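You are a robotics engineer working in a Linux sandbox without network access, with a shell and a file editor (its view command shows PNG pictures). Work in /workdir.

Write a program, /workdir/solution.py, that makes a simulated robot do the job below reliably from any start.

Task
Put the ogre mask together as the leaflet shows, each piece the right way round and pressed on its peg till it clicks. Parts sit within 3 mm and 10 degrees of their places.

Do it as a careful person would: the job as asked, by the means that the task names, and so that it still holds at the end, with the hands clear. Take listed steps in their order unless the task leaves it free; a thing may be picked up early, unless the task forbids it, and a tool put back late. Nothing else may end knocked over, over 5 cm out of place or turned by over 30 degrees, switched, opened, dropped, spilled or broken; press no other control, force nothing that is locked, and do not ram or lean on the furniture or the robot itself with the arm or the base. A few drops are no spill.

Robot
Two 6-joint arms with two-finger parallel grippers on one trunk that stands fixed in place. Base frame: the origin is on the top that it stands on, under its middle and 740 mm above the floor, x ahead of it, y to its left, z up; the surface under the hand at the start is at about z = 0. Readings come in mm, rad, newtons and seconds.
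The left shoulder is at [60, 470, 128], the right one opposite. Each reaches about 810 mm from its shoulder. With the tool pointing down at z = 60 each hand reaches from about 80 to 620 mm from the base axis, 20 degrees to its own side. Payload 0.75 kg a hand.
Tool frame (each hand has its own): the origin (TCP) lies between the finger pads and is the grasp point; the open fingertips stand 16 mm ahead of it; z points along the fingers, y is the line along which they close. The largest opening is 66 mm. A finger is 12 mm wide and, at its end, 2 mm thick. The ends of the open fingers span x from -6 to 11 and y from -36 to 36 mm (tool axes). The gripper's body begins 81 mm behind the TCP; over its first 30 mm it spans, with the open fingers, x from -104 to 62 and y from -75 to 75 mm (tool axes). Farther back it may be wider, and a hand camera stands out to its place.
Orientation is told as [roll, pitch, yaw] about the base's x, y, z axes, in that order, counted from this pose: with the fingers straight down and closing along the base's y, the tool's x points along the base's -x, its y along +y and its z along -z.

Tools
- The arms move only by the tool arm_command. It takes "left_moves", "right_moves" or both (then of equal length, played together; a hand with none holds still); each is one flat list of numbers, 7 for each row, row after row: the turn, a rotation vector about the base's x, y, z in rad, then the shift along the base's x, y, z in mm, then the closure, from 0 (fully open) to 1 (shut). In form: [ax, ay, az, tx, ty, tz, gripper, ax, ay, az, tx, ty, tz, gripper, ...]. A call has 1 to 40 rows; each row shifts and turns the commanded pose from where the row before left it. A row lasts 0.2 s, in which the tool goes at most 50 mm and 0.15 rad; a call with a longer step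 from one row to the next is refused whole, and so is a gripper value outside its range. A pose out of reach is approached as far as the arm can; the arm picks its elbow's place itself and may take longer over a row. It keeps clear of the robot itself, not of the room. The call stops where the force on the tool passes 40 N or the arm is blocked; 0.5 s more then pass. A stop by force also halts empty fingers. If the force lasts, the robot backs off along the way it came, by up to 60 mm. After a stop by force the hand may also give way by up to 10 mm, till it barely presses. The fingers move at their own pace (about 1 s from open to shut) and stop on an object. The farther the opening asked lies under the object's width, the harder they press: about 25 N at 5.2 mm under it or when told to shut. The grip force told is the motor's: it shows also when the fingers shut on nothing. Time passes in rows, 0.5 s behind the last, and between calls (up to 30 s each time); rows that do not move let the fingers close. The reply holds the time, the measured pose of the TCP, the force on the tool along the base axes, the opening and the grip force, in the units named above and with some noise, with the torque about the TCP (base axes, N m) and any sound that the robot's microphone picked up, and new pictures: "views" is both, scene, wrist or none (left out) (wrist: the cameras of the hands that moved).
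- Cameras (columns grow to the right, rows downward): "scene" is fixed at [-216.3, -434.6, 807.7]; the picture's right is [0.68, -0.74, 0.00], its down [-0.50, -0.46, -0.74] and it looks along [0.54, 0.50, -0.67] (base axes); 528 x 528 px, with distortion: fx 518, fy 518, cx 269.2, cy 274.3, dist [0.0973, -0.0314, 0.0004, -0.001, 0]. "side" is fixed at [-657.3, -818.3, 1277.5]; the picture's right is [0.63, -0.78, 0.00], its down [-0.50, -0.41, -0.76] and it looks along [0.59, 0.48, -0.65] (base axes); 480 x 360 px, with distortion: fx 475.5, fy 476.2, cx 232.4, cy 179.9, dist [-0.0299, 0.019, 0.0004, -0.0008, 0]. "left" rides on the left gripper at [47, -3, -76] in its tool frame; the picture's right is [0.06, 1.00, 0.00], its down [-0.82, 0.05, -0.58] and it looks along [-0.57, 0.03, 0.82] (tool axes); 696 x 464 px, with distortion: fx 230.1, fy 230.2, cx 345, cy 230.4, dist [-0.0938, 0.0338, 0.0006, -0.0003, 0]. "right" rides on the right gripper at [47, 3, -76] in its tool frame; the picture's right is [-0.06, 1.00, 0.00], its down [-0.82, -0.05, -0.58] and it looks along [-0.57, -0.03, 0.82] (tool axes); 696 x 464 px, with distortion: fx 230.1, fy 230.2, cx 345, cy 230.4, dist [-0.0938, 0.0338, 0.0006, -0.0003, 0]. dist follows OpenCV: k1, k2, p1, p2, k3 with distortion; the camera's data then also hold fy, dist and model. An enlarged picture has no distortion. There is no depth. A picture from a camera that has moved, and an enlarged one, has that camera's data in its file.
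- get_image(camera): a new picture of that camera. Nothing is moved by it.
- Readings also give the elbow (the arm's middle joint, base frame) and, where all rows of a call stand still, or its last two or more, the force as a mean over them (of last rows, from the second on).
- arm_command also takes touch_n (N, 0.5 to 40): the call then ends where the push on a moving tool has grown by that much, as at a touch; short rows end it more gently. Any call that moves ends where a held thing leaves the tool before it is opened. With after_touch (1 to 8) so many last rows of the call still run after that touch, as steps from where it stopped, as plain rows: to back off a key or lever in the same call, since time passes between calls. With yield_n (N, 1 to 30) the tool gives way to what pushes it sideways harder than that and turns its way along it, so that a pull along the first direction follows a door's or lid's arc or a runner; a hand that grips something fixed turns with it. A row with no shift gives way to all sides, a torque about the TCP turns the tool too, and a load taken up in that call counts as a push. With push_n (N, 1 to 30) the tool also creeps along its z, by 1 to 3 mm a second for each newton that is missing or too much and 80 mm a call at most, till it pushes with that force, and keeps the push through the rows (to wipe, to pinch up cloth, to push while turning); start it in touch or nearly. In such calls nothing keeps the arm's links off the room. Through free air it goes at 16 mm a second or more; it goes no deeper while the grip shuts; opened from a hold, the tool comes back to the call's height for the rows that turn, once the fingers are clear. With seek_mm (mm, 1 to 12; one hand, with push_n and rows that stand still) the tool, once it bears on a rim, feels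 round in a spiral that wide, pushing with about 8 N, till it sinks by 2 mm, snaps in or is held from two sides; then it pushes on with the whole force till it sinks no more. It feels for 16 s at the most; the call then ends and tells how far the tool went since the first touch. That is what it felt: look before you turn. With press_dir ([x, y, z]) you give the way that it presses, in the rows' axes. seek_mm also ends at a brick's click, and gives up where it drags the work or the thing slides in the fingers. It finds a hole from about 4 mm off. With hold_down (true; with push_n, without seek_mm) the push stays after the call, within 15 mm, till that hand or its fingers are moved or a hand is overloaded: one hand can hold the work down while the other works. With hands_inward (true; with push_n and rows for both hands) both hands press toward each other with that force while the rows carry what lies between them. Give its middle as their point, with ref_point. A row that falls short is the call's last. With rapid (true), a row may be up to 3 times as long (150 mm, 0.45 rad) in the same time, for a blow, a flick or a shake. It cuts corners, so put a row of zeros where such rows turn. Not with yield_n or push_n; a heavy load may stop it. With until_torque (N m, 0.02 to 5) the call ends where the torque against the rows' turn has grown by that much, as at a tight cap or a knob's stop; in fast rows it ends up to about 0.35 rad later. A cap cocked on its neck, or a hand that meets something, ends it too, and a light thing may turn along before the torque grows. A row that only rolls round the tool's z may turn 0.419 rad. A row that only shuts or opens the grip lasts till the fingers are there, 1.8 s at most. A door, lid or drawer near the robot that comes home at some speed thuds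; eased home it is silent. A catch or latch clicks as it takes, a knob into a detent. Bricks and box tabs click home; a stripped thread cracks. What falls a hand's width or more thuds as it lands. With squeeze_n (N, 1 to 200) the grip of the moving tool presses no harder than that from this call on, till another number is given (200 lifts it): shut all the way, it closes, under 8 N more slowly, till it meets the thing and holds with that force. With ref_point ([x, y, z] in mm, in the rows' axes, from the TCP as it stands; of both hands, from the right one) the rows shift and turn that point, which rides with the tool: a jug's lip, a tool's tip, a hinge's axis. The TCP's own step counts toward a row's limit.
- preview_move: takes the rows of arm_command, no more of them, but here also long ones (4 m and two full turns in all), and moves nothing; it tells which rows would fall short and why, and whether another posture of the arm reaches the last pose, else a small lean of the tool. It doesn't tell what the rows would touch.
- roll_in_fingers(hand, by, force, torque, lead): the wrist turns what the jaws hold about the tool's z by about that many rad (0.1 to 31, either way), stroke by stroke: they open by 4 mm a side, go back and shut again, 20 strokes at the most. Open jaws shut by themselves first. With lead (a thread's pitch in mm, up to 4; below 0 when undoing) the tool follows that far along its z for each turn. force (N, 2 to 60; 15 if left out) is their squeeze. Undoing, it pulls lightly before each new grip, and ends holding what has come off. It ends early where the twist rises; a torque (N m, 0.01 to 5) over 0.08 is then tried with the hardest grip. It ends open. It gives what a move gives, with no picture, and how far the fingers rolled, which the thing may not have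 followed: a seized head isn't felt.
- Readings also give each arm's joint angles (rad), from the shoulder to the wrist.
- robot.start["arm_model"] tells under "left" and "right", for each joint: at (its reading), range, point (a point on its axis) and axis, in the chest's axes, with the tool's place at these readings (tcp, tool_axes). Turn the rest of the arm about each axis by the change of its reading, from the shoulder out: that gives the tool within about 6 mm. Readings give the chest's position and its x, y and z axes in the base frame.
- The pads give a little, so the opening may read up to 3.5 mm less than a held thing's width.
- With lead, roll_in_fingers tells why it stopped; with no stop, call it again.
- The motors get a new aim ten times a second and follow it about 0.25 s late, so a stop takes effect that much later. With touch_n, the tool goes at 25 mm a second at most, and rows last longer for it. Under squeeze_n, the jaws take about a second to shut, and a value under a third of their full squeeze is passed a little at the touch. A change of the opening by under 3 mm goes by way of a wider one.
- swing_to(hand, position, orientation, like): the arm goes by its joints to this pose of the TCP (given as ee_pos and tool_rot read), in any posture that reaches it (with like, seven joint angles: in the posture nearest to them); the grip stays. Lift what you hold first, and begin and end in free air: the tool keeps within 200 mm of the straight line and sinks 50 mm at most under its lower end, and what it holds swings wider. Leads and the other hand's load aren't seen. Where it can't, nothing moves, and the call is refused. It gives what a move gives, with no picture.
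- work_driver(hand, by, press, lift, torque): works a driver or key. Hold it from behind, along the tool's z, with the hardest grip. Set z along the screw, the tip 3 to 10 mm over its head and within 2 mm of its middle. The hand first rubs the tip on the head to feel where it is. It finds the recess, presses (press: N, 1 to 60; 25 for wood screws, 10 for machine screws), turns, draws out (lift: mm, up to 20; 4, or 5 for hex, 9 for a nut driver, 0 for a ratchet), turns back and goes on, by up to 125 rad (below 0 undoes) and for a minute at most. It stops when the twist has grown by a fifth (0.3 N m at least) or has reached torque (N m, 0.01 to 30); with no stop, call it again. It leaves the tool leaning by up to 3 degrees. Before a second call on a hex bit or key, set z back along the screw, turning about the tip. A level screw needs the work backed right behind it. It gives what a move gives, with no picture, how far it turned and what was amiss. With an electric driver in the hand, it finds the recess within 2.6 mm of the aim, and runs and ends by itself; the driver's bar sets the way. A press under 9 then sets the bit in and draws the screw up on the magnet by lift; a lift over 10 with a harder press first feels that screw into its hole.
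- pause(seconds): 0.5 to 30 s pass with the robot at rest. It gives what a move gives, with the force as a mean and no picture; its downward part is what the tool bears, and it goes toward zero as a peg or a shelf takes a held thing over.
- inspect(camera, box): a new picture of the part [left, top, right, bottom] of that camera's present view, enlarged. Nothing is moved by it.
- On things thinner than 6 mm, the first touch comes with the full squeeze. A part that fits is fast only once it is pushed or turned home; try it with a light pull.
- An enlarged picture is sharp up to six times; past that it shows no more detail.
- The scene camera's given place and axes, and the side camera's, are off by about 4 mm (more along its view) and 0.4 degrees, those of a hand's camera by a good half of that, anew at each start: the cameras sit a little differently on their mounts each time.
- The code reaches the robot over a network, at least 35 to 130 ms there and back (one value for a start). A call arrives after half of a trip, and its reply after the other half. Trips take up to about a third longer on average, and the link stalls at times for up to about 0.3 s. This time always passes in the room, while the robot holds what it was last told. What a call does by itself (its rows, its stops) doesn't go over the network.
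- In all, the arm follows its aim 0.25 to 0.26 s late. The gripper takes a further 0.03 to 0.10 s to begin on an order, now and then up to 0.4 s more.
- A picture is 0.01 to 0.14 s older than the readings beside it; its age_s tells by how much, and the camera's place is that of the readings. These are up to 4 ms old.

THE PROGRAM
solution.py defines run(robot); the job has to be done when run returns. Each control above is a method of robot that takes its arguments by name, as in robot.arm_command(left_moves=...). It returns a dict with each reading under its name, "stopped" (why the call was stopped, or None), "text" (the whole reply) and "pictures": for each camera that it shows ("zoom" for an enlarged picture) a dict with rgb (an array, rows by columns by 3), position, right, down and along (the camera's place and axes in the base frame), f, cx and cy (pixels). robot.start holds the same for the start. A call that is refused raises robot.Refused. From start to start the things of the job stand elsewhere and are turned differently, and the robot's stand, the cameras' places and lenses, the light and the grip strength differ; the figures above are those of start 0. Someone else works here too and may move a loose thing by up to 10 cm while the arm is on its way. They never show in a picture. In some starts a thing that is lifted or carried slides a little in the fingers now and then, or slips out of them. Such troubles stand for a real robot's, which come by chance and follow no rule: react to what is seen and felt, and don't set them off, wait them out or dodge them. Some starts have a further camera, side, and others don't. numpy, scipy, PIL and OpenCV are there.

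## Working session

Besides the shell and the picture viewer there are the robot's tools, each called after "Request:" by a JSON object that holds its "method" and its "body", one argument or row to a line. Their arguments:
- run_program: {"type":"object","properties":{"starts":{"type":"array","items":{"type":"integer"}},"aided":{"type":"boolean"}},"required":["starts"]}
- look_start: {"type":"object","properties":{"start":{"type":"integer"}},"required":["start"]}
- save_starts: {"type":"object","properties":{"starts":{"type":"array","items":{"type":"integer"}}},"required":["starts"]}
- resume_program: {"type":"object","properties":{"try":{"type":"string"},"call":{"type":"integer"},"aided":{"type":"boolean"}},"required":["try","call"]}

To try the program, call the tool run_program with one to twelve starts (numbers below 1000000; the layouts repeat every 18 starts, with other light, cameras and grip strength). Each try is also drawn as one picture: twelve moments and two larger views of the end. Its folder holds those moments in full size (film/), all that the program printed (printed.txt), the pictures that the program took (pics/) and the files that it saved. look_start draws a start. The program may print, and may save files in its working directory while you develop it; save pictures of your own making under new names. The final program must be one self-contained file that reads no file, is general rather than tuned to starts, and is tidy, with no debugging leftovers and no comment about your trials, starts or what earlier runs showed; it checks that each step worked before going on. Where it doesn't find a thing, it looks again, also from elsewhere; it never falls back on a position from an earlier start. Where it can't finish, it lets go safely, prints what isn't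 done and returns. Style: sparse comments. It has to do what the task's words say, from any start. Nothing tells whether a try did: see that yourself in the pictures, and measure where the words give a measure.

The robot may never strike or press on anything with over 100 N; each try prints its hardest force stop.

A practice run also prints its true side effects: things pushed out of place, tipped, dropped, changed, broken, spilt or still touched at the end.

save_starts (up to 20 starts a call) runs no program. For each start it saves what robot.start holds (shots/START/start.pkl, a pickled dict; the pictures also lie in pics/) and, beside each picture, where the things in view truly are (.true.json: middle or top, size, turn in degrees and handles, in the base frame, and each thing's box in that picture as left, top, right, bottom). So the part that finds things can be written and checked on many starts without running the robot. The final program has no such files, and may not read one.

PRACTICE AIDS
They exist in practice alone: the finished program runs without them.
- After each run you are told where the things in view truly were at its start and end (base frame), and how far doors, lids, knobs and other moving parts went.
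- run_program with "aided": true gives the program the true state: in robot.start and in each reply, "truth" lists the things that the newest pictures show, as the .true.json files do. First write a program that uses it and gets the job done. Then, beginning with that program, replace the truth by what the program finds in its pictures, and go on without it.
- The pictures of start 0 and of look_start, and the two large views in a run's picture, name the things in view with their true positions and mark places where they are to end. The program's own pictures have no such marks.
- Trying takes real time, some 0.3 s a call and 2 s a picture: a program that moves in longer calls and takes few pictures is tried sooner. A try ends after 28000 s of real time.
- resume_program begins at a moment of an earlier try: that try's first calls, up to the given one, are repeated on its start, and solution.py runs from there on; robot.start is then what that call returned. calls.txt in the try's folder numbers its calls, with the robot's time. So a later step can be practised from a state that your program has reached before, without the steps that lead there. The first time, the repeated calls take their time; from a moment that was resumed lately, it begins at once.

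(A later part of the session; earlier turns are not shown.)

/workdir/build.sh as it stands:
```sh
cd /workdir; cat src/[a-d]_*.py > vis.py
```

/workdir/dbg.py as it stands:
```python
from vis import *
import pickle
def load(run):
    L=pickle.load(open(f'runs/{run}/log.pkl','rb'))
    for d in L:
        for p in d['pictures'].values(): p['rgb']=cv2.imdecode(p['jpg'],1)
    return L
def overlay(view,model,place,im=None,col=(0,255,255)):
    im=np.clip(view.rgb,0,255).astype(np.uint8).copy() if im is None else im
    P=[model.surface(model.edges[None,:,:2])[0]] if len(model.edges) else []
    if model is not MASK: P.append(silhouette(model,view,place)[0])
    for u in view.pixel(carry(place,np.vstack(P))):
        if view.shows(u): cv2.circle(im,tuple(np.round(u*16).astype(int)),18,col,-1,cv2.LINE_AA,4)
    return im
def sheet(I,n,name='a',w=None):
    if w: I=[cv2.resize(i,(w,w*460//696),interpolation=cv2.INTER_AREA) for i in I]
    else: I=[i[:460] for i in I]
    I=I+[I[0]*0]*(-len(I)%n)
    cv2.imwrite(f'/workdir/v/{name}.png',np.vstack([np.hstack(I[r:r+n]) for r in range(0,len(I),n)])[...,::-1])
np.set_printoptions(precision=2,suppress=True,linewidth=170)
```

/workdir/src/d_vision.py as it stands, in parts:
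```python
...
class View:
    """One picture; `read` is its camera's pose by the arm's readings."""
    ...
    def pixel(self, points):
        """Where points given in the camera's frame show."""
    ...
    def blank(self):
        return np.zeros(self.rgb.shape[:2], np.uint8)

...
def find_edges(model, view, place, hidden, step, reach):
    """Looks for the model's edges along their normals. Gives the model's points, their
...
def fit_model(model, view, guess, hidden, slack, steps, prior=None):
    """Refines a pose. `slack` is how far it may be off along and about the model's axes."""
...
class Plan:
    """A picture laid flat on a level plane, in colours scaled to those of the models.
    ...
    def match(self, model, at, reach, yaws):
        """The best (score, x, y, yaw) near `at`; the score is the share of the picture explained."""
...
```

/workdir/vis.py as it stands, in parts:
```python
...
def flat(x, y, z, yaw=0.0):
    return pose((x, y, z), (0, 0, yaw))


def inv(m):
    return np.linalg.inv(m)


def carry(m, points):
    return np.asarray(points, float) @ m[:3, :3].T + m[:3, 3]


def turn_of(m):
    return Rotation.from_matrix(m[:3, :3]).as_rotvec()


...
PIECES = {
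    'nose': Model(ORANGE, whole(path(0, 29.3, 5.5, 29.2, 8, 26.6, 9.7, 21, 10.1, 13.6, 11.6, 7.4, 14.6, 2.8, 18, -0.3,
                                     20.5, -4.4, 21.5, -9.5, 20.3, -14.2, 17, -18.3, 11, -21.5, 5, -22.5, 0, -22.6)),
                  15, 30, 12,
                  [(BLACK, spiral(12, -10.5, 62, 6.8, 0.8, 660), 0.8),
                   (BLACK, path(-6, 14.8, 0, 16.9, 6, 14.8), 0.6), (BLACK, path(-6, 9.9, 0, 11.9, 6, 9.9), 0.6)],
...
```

```bash
cd /workdir && cat > t5.py <<'EOF'
from dbg import *
from common import rotof
import time,sys
L=load('006_start10'); D={d['tag']:d for d in L}
TR={'nose':('nose',96,55,-114),'mouth':('mouth',68,150,-50),'mous':('moustache',206,320,61),'eye':('eye',223,210,0),'brow':('eyebrow',279,106,-116),'ear':('ear ornament',361,307,-114),'jewel':('jewel',411,250,0),'diadem':('diadem',449,177,18)}
I=[];OUT={}
for k,(n,x,y,a) in TR.items():
    m=PIECES[n]; c=(m.outline.max(0)+m.outline.min(0))/2
    P=flat(x,y,0,np.radians(a))@flat(-c[0],-c[1],0)
    for i in range(5):
        v=View(D[f'{k}{i}z']['pictures']['zoom']); w=View(D[f'{k}{i}']['pictures']['left'])
        pl=Plan(w,w.read,w.blank(),(x-110,x+110,y-110,y+110),12,1.5)
        s,px,py,pa=pl.match(m,P[:2,3],35,np.radians(a+np.arange(-8,9,2)))
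        g=inv(v.read)@flat(px,py,0,pa); t0=time.time()
        f=fit_model(m,v,g,v.blank(),[8,8,8,.05,.05,.1],[(1.0,5),(.7,4),(.4,3),(.3,3)])
        e=inv(P)@v.read@f.place; OUT[k,i]=f.place
        print(k,i,round(s,2),(v.read@f.place)[:3,3]-P[:3,3],np.degrees(turn_of(v.read@f.place@inv(P))),round(f.share,2),round(f.count),round(time.time()-t0,2))
        I.append(overlay(v,m,f.place))
pickle.dump(OUT,open('fits6.pkl','wb'))
sheet(I[:20],5,'a',380); sheet(I[20:],5,'b',380)
EOF
bash build.sh; python3 t5.py
```

```text
nose 0 0.85 [ 2.83 10.98  1.45] [-1.05 -2.34  1.3 ] 0.71 114 0.07
nose 1 0.72 [-1.21 14.68 -4.81] [0.46 2.08 4.24] 0.51 78 0.04
nose 2 0.84 [5.24 9.91 1.02] [0.63 1.47 0.58] 0.49 95 0.04
nose 3 0.8 [ 2.76 13.94  3.05] [0.1  1.37 2.96] 0.64 118 0.04
nose 4 0.83 [1.93 9.85 0.46] [-0.56 -1.34  0.42] 0.73 147 0.04
mouth 0 0.65 [ 4.15 11.37 -3.91] [ 0.54 -0.57  0.96] 0.9 330 0.07
mouth 1 0.42 [ 3.17 10.69 -9.39] [ 2.51  0.85 -0.09] 0.81 317 0.05
mouth 2 0.78 [12.3   8.24 -5.14] [ 1.86 -2.42  1.43] 0.83 358 0.05
mouth 3 0.55 [-2.39 10.82 -6.55] [1.04 1.18 0.47] 0.8 343 0.05
mouth 4 0.7 [ 2.9   9.94 -6.86] [-0.18 -0.37  0.75] 0.87 374 0.05
mous 0 0.59 [-1.48  7.32  1.34] [ 0.97 -0.76  1.  ] 0.68 309 0.15
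mous 1 0.7 [-4.5   5.55 -6.34] [2.84 0.68 2.84] 0.86 395 0.05
mous 2 0.71 [-3.35  6.   -6.52] [2.46 0.67 2.12] 0.85 388 0.05
mous 3 0.77 [-5.31  3.02 -0.71] [0.76 0.65 0.43] 0.79 328 0.05
mous 4 0.51 [-2.16  3.81  0.37] [ 0.82 -0.93  0.75] 0.67 272 0.05
eye 0 0.67 [-0.1   9.23 -3.32] [0.85 0.49 0.09] 1.0 131 0.05
eye 1 0.33 [-1.16 10.02 -2.95] [-0.62 -0.41 -8.07] 0.29 38 0.04
eye 2 0.55 [10.88 10.71 -6.85] [0.58 0.73 1.99] 0.73 95 0.04
eye 3 0.37 [-6.71  3.68 -8.59] [ 1.98  0.48 -7.94] 0.69 91 0.05
eye 4 0.69 [-0.88  6.81 -5.64] [0.67 0.8  5.96] 1.0 131 0.04
brow 0 0.82 [0.67 7.71 1.78] [-0.27 -0.18 -2.23] 0.67 116 0.06
brow 1 0.75 [-1.02  9.13 -6.85] [ 1.72 -0.15  0.82] 0.96 160 0.04
brow 2 0.87 [2.23 8.51 0.32] [ 0.28  0.51 -0.41] 0.95 168 0.04
brow 3 0.85 [ 0.42 12.1   3.28] [ 2.11 -2.58 -0.59] 0.83 135 0.04
brow 4 0.81 [ 0.01  6.5  -0.25] [-0.04  0.01 -2.38] 0.66 116 0.04
ear 0 0.75 [-2.54  5.05 12.27] [0.46 0.03 0.78] 0.59 121 0.08
ear 1 0.78 [-5.29  5.5  -4.06] [1.44 2.2  0.33] 0.83 186 0.04
ear 2 0.85 [1.62 7.1  0.36] [-0.93 -0.07  0.6 ] 0.87 211 0.04
ear 3 0.83 [-5.15  2.93 -0.01] [1.82 0.1  0.73] 0.8 193 0.04
ear 4 0.77 [-1.83  3.21 10.17] [ 0.21 -0.04  0.26] 0.57 139 0.04
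jewel 0 0.94 [-2.91  4.36  1.47] [ 0.02 -0.02 -3.98] 0.73 38 0.03
jewel 1 0.69 [-1.54  3.39 -8.02] [0.63 0.69 7.91] 0.94 49 0.04
jewel 2 0.85 [ 1.8   7.32 -2.02] [-0.2   0.06  1.91] 0.88 46 0.04
jewel 3 0.81 [-5.77  1.79 -3.11] [ 0.02 -0.18  5.84] 0.94 49 0.03
jewel 4 0.93 [-2.51  2.88  0.16] [-0.02 -0.03 -8.11] 0.73 38 0.04
diadem 0 0.64 [-2.28  4.51 -1.22] [-1.09 -0.18  1.15] 0.8 364 0.16
diadem 1 0.66 [ 0.37  2.39 -9.34] [1.89 1.24 1.22] 0.73 331 0.05
diadem 2 0.75 [ 3.27  8.53 -3.97] [ 1.28 -0.32  1.45] 0.84 357 0.05
diadem 3 0.71 [-6.07  1.05 -5.67] [-0.03  1.47  0.32] 0.7 320 0.04
diadem 4 0.59 [-1.78  3.62 -3.31] [-1.06  0.27  0.96] 0.8 339 0.05
```

View /workdir/v/a.png

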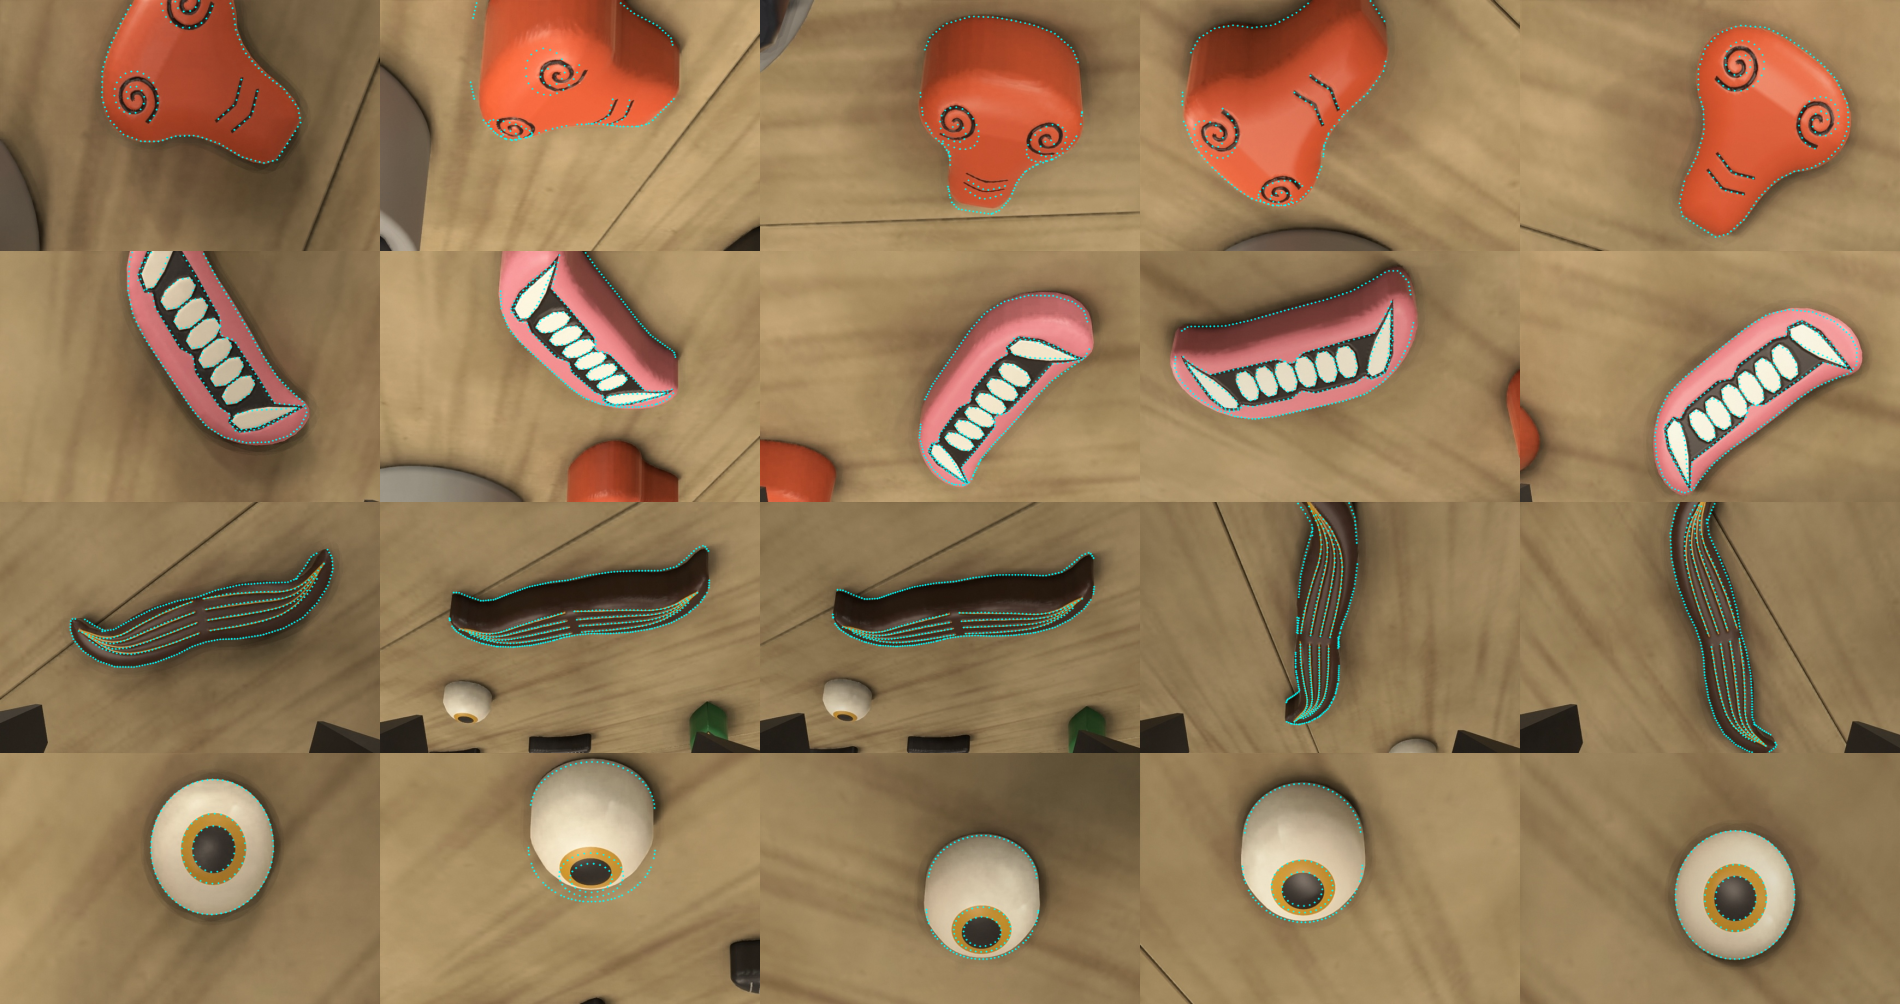

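View /workdir/v/b.png

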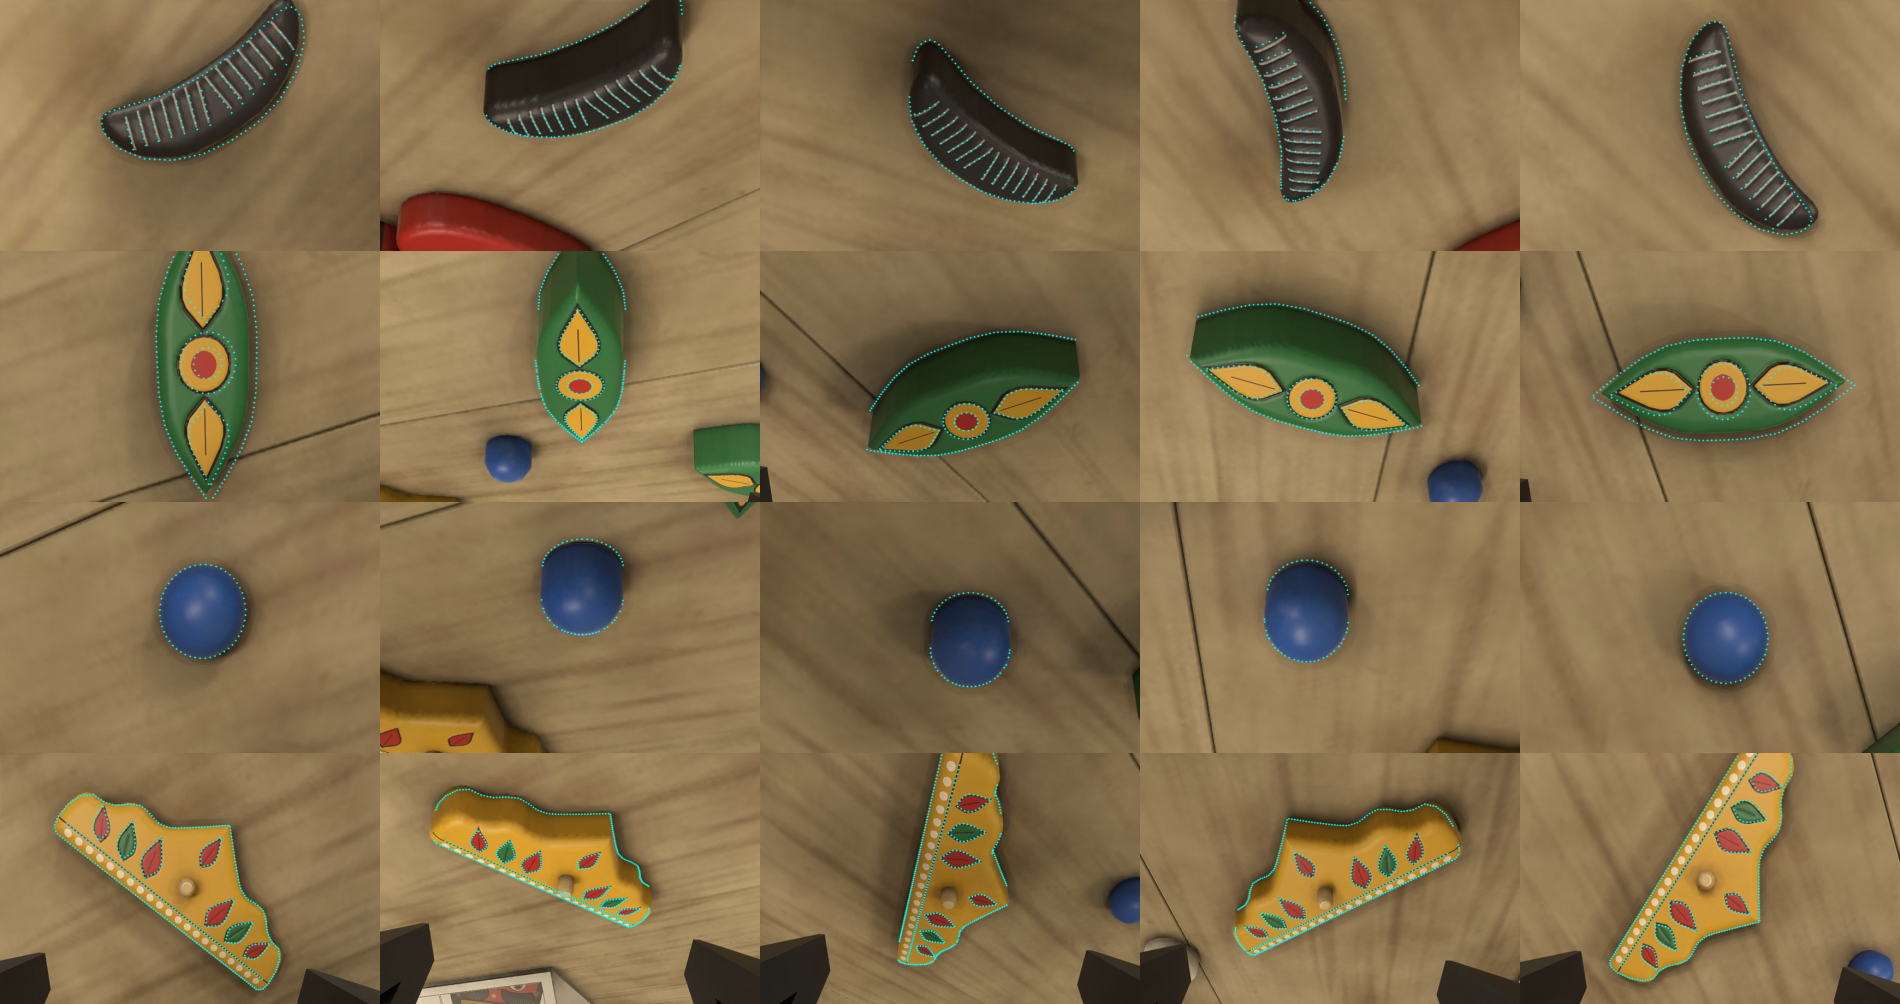

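```bash
cd /workdir && cat runs/005_start10/printed.txt | tail -64; python3 -c "
import pickle
L=pickle.load(open('runs/005_start10/log.pkl','rb'))
print(L[1]['text']); print(L[-2]['text'])"
```

```text
m0 [286. -77. 245.] [ 5.   2.  -5.6] [-0.2  0.1 -0.6] [10.4, 14.7, 5.8]
m1 [288. -75. 225.] [ 0.3 -1.4  5.3] [ 0.6  0.7 -0.5] [-1.1, -1.6, 2.3]
m2 [286. -74. 225.] [-0.2 -0.9  4.2] [-0.2  1.5 -0.5] [-3.7, -8.1, -2.8]
m3 [ 302. -104.  223.] [ 0.8  1.5 -2.5] [-1.6  2.4  0.1] [7.5, 12.8, 5.7]
m4 [ 269. -171.  200.] [-0.  -0.4  2. ] [-0.5  2.   0.9] [6.4, 7.4, 3.2]
m5 [ 203. -125.  200.] [-1.7 -4.7  3.6] [0.6 0.4 0.6] [-1.9, -6.8, -3.4]
m6 [196. -44. 200.] [ 0.1 -1.9  3.7] [-0.3 -0.9  0.7] [-1.3, -11.9, -5.0]
m7 [270. -50. 223.] [-0.7 -2.1  3.1] [-0.9 -1.2  0.1] [-6.0, -12.4, -6.2]
m8 [286.  18. 200.] [ -7.8 -34.3  14. ] [ 8.3  1.8 15.2] [-3.5, -6.5, -2.1]
m9 [332. -69. 146.] [ -8.  -35.4   4.5] [ 8.5  2.3 14.2] [8.2, 10.9, 2.2]
m10 [347. -77. 146.] [-10.2 -36.4  14.3] [ 5.8  9.9 13.3] [-9.8, -9.5, -3.0]
m11 [311. -42. 143.] [ -8.6 -35.4   6.1] [-4.8 10.1 14.7] [8.0, 12.7, 2.5]
m12 [232. -85. 146.] [ -6.5 -33.1  10.1] [-6.8  8.6 14.1] [6.0, 9.9, -0.1]
m13 [247. -77. 146.] [ -7.7 -36.   16.5] [ 5.5  9.5 13.5] [3.0, 3.8, 3.9]
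m14 [ 297. -147.  146.] [ -7.1 -34.8  12.6] [ 5.5 10.1 13. ] [8.1, 7.9, -0.6]
m15 [283. -15. 146.] [ -9.5 -35.1  15.1] [-8.1  7.5 14.1] [-7.3, -12.9, -4.2]
m16 [ 266. -201.  131.] [ -7.8 -35.5  14.9] [-10.6   1.7  14.8] [5.9, 5.9, 1.3]
m17 [ 217. -135.  132.] [ -9.5 -38.3  16. ] [-10.5   4.2  14.1] [-1.0, -3.8, 2.3]
[286. -77. 120.] [277.4, -114.5, 134.8] [0.075, 0.156, 0.264] [-5.7, -7.5, -3.0] 43.5
[287. -77. 120.] [277.6, -113.9, 134.2] [0.075, 0.156, 0.264] [-7.0, -7.7, -2.8] 44.3
[288. -77. 120.] [279.0, -113.9, 134.9] [0.075, 0.156, 0.262] [-6.8, -8.4, -3.8] 45.1
[289. -77. 120.] [280.1, -114.0, 135.5] [0.075, 0.155, 0.26] [-6.3, -8.8, -2.9] 45.9
[290. -77. 120.] [280.2, -113.9, 135.5] [0.075, 0.155, 0.262] [-6.2, -7.9, -2.8] 46.6
[291. -77. 120.] [281.4, -113.8, 135.0] [0.075, 0.157, 0.26] [-6.2, -8.7, -3.0] 47.4
[292. -77. 120.] [282.6, -113.8, 135.8] [0.075, 0.157, 0.26] [-7.0, -7.5, -3.2] 48.2
[291. -77. 120.] [282.6, -113.7, 135.9] [0.075, 0.157, 0.26] [-4.1, -4.3, -0.8] 48.9
[290. -77. 120.] [282.7, -113.7, 135.9] [0.075, 0.157, 0.26] [-1.2, -2.4, -0.5] 49.7
[289. -77. 120.] [282.2, -113.4, 135.8] [0.075, 0.157, 0.262] [1.9, 1.9, 0.5] 50.5
[288. -77. 120.] [281.4, -112.9, 135.6] [0.075, 0.157, 0.262] [2.2, 2.2, 1.2] 51.2
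[287. -77. 120.] [281.3, -113.0, 135.5] [0.075, 0.157, 0.262] [4.4, 5.5, 2.1] 52.0
[286. -77. 120.] [279.7, -112.9, 134.5] [0.072, 0.161, 0.26] [6.0, 6.0, 1.6] 52.8
[285. -77. 120.] [278.6, -113.0, 133.6] [0.072, 0.161, 0.262] [5.7, 6.3, 3.0] 53.6
[284. -77. 120.] [277.4, -114.0, 131.4] [0.068, 0.164, 0.26] [6.4, 7.9, 2.6] 54.4
[284. -76. 120.] [276.2, -113.5, 131.6] [0.068, 0.164, 0.26] [-0.1, -1.3, -2.8] 55.1
[284. -75. 120.] [275.8, -112.7, 131.6] [0.068, 0.164, 0.258] [0.0, -1.6, -2.8] 55.9
[284. -74. 120.] [275.6, -112.6, 131.8] [0.068, 0.164, 0.258] [-3.5, -3.5, -3.4] 56.7
[284. -73. 120.] [276.3, -111.0, 133.8] [0.072, 0.159, 0.26] [-5.6, -6.2, -3.2] 57.5
[284. -72. 120.] [276.1, -111.0, 134.7] [0.073, 0.161, 0.26] [-4.7, -6.5, -2.0] 58.3
[284. -71. 120.] [276.3, -109.9, 135.3] [0.075, 0.159, 0.26] [-5.1, -8.7, -3.7] 59.1
[284. -72. 120.] [276.3, -109.7, 135.3] [0.075, 0.159, 0.26] [-5.6, -8.2, -1.3] 59.9
[284. -73. 120.] [276.3, -109.7, 135.4] [0.075, 0.159, 0.26] [-1.3, -2.0, 0.1] 60.6
[284. -74. 120.] [276.3, -109.7, 135.3] [0.075, 0.159, 0.26] [2.0, 2.8, 1.8] 61.4
[284. -75. 120.] [275.9, -110.1, 134.6] [0.073, 0.161, 0.26] [4.2, 4.9, 3.3] 62.2
[284. -76. 120.] [276.4, -111.0, 134.2] [0.072, 0.162, 0.26] [4.0, 6.5, 1.6] 62.9
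[284. -77. 120.] [276.5, -112.6, 132.6] [0.07, 0.166, 0.26] [4.7, 7.3, 2.6] 63.7
[284. -78. 120.] [275.8, -113.4, 131.8] [0.068, 0.169, 0.26] [6.3, 8.2, 3.2] 64.5
[284. -79. 120.] [275.7, -113.9, 131.4] [0.068, 0.169, 0.26] [6.4, 8.3, 2.1] 65.2
[284. -79. 121.] [275.8, -114.1, 130.9] [0.066, 0.169, 0.26] [6.0, 10.1, 1.0] 66.0
[284. -79. 122.] [275.9, -114.3, 131.0] [0.066, 0.169, 0.26] [5.7, 8.5, 0.9] 66.8
[284. -79. 123.] [275.9, -114.4, 131.0] [0.066, 0.169, 0.26] [2.7, 3.9, -2.9] 67.6
[284. -79. 124.] [275.5, -114.7, 131.6] [0.065, 0.173, 0.26] [2.6, 3.0, -3.4] 68.3
[284. -79. 125.] [275.0, -115.4, 131.8] [0.063, 0.174, 0.26] [0.6, 1.7, -4.5] 69.1
[284. -79. 126.] [274.6, -115.9, 132.1] [0.061, 0.178, 0.26] [0.3, -0.9, -5.0] 69.9
[284. -79. 125.] [274.9, -116.2, 132.5] [0.061, 0.178, 0.26] [1.5, 2.0, -4.0] 70.7
[284. -79. 124.] [274.9, -116.2, 132.7] [0.061, 0.178, 0.26] [2.7, 3.1, -3.0] 71.4
[284. -79. 123.] [275.4, -115.7, 132.8] [0.065, 0.175, 0.26] [4.3, 6.4, 0.7] 72.2
[284. -79. 122.] [275.6, -115.4, 132.8] [0.065, 0.173, 0.258] [4.5, 6.0, 0.9] 73.0
[284. -79. 121.] [276.1, -114.9, 132.8] [0.068, 0.169, 0.258] [5.6, 8.0, 1.7] 73.7
[284. -79. 120.] [276.2, -114.7, 132.5] [0.07, 0.168, 0.258] [5.6, 7.8, 2.0] 74.5
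[284. -79. 119.] [276.0, -114.8, 131.8] [0.068, 0.167, 0.258] [5.2, 6.6, 1.2] 75.3
[284. -79. 118.] [276.3, -114.4, 131.5] [0.07, 0.166, 0.258] [4.8, 6.8, 1.7] 76.0
clock: 1.4
left_ee_pos: [299.2, 292.9, 347.4]
left_tool_rot: [0.009, 0.009, -0.002]
left_ft_force: [1.1, -0.6, 0.1]
left_mean force: [0.58, -0.49, 0.7]
left_wrist_torque: [-0.06, -0.1, 0.02]
left_grip_width: 66.0
left_gripper_force: 0.1
left_joint angles: [0.639, -0.122, 0.0, 1.302, -0.002, 1.974, 0.635]
left_elbow: [75.6, 456.3, 433.8]
right_ee_pos: [291.4, -75.0, 239.6]
right_tool_rot: [-0.004, 0.176, -0.012]
right_ft_force: [10.4, 14.7, 5.8]
right_mean force: [9.07, 13.48, 5.1]
right_wrist_torque: [0.06, -0.15, -0.08]
right_grip_width: 66.1
right_gripper_force: 0.1
right_joint angles: [0.977, 0.449, 0.0, 0.909, 0.154, 1.881, 1.028]
right_elbow: [162.5, -319.0, 374.0]
right joints allow a turn about the tool's z of: [1.92, -4.014]
chest position: [-0.1, -0.1, 128.0]
chest axes: [[1.0, 0.0, 0.0], [0.0, 1.0, 0.0], [0.0, 0.0, 1.0]]
clock: 76.0
left_ee_pos: [298.8, 293.2, 347.2]
left_tool_rot: [0.01, 0.011, -0.002]
left_ft_force: [-0.2, 0.0, 0.7]
left_wrist_torque: [0.02, 0.01, 0.0]
left_grip_width: 66.0
left_gripper_force: 0.1
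left_joint angles: [0.639, -0.122, 0.0, 1.304, -0.002, 1.976, 0.635]
left_elbow: [78.0, 458.5, 431.1]
right_ee_pos: [276.3, -114.4, 131.5]
right_tool_rot: [0.07, 0.166, 0.258]
right_ft_force: [4.8, 6.8, 1.7]
right_wrist_torque: [-0.27, 0.14, 0.05]
right_grip_width: 66.1
right_gripper_force: 0.0
right_joint angles: [0.948, 0.281, 0.0, 1.532, 0.162, 1.415, 0.663]
right_elbow: [142.7, -355.8, 398.1]
right joints allow a turn about the tool's z of: [2.269, -3.665]
chest position: [-0.1, -0.1, 128.0]
chest axes: [[1.0, 0.0, 0.0], [0.0, 1.0, 0.0], [0.0, 0.0, 1.0]]
```

```bash
cd /workdir && cat > t6.py <<'EOF'
from dbg import *
L=load('006_start10'); D={d['tag']:d for d in L}
sheet([D[k+'z']['pictures']['zoom']['rgb'] for k in ('brow0','ear4','nose4','nose1','jewel0','eye1')],2)
EOF
python3 t6.py
```

```text
(no output)
```

View /workdir/v/a.png

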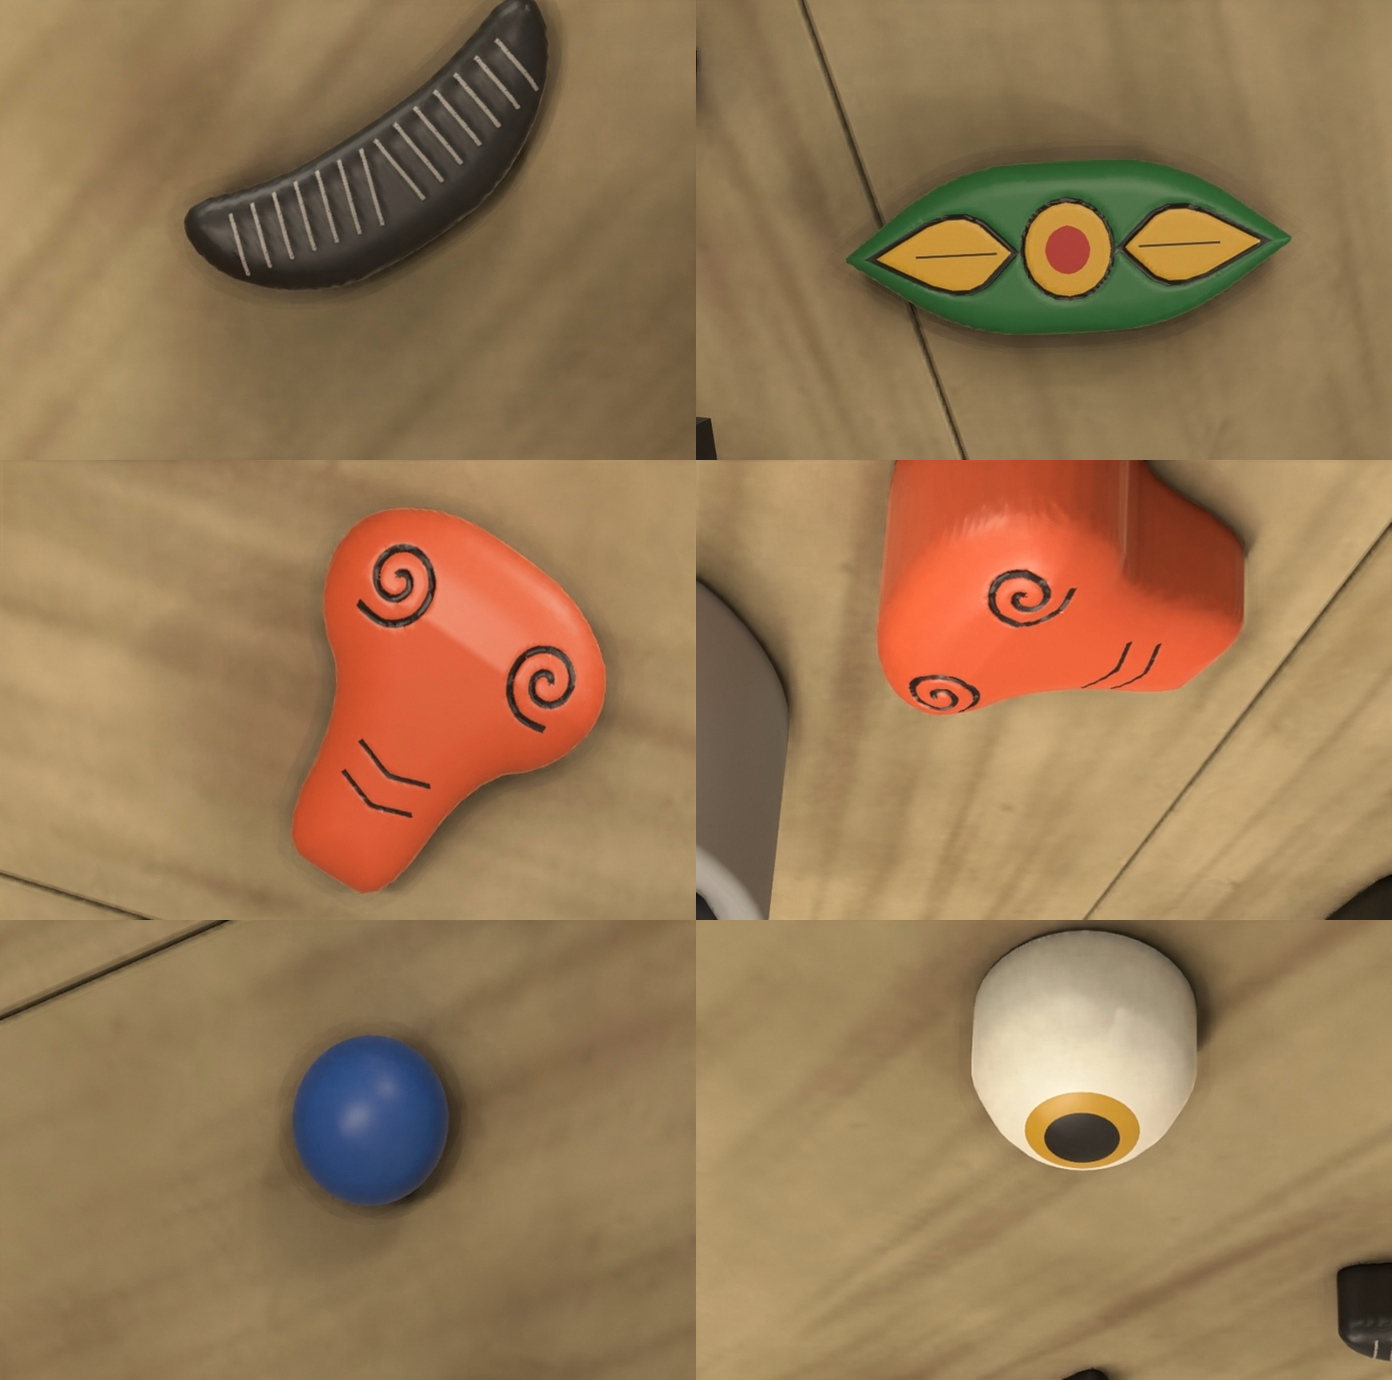

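```bash
cd /workdir && cat > t6.py <<'EOF'
from dbg import *
L=load('006_start10'); D={d['tag']:d for d in L}; O=pickle.load(open('fits6.pkl','rb'))
I=[]
for k,i,n in (('ear',4,'ear ornament'),('brow',0,'eyebrow'),('nose',4,'nose')):
    v=View(D[f'{k}{i}z']['pictures']['zoom']); m=PIECES[n]
    for st in ((1.0,5),(.3,3)):
        P,N,S,Q=find_edges(m,v,O[k,i],v.blank(),*st)
        im=v.rgb.astype(np.uint8).copy()
        for a,b,q in zip(v.pixel(carry(O[k,i],P)),v.pixel(S),Q):
            cv2.circle(im,tuple(np.int32(a)),1,(0,255,255),-1); cv2.circle(im,tuple(np.int32(b)),2,(255,0,255) if q>.5 else (0,0,255),-1)
        I.append(im)
sheet(I,2)
EOF
python3 t6.py
```

```text
(no output)
```

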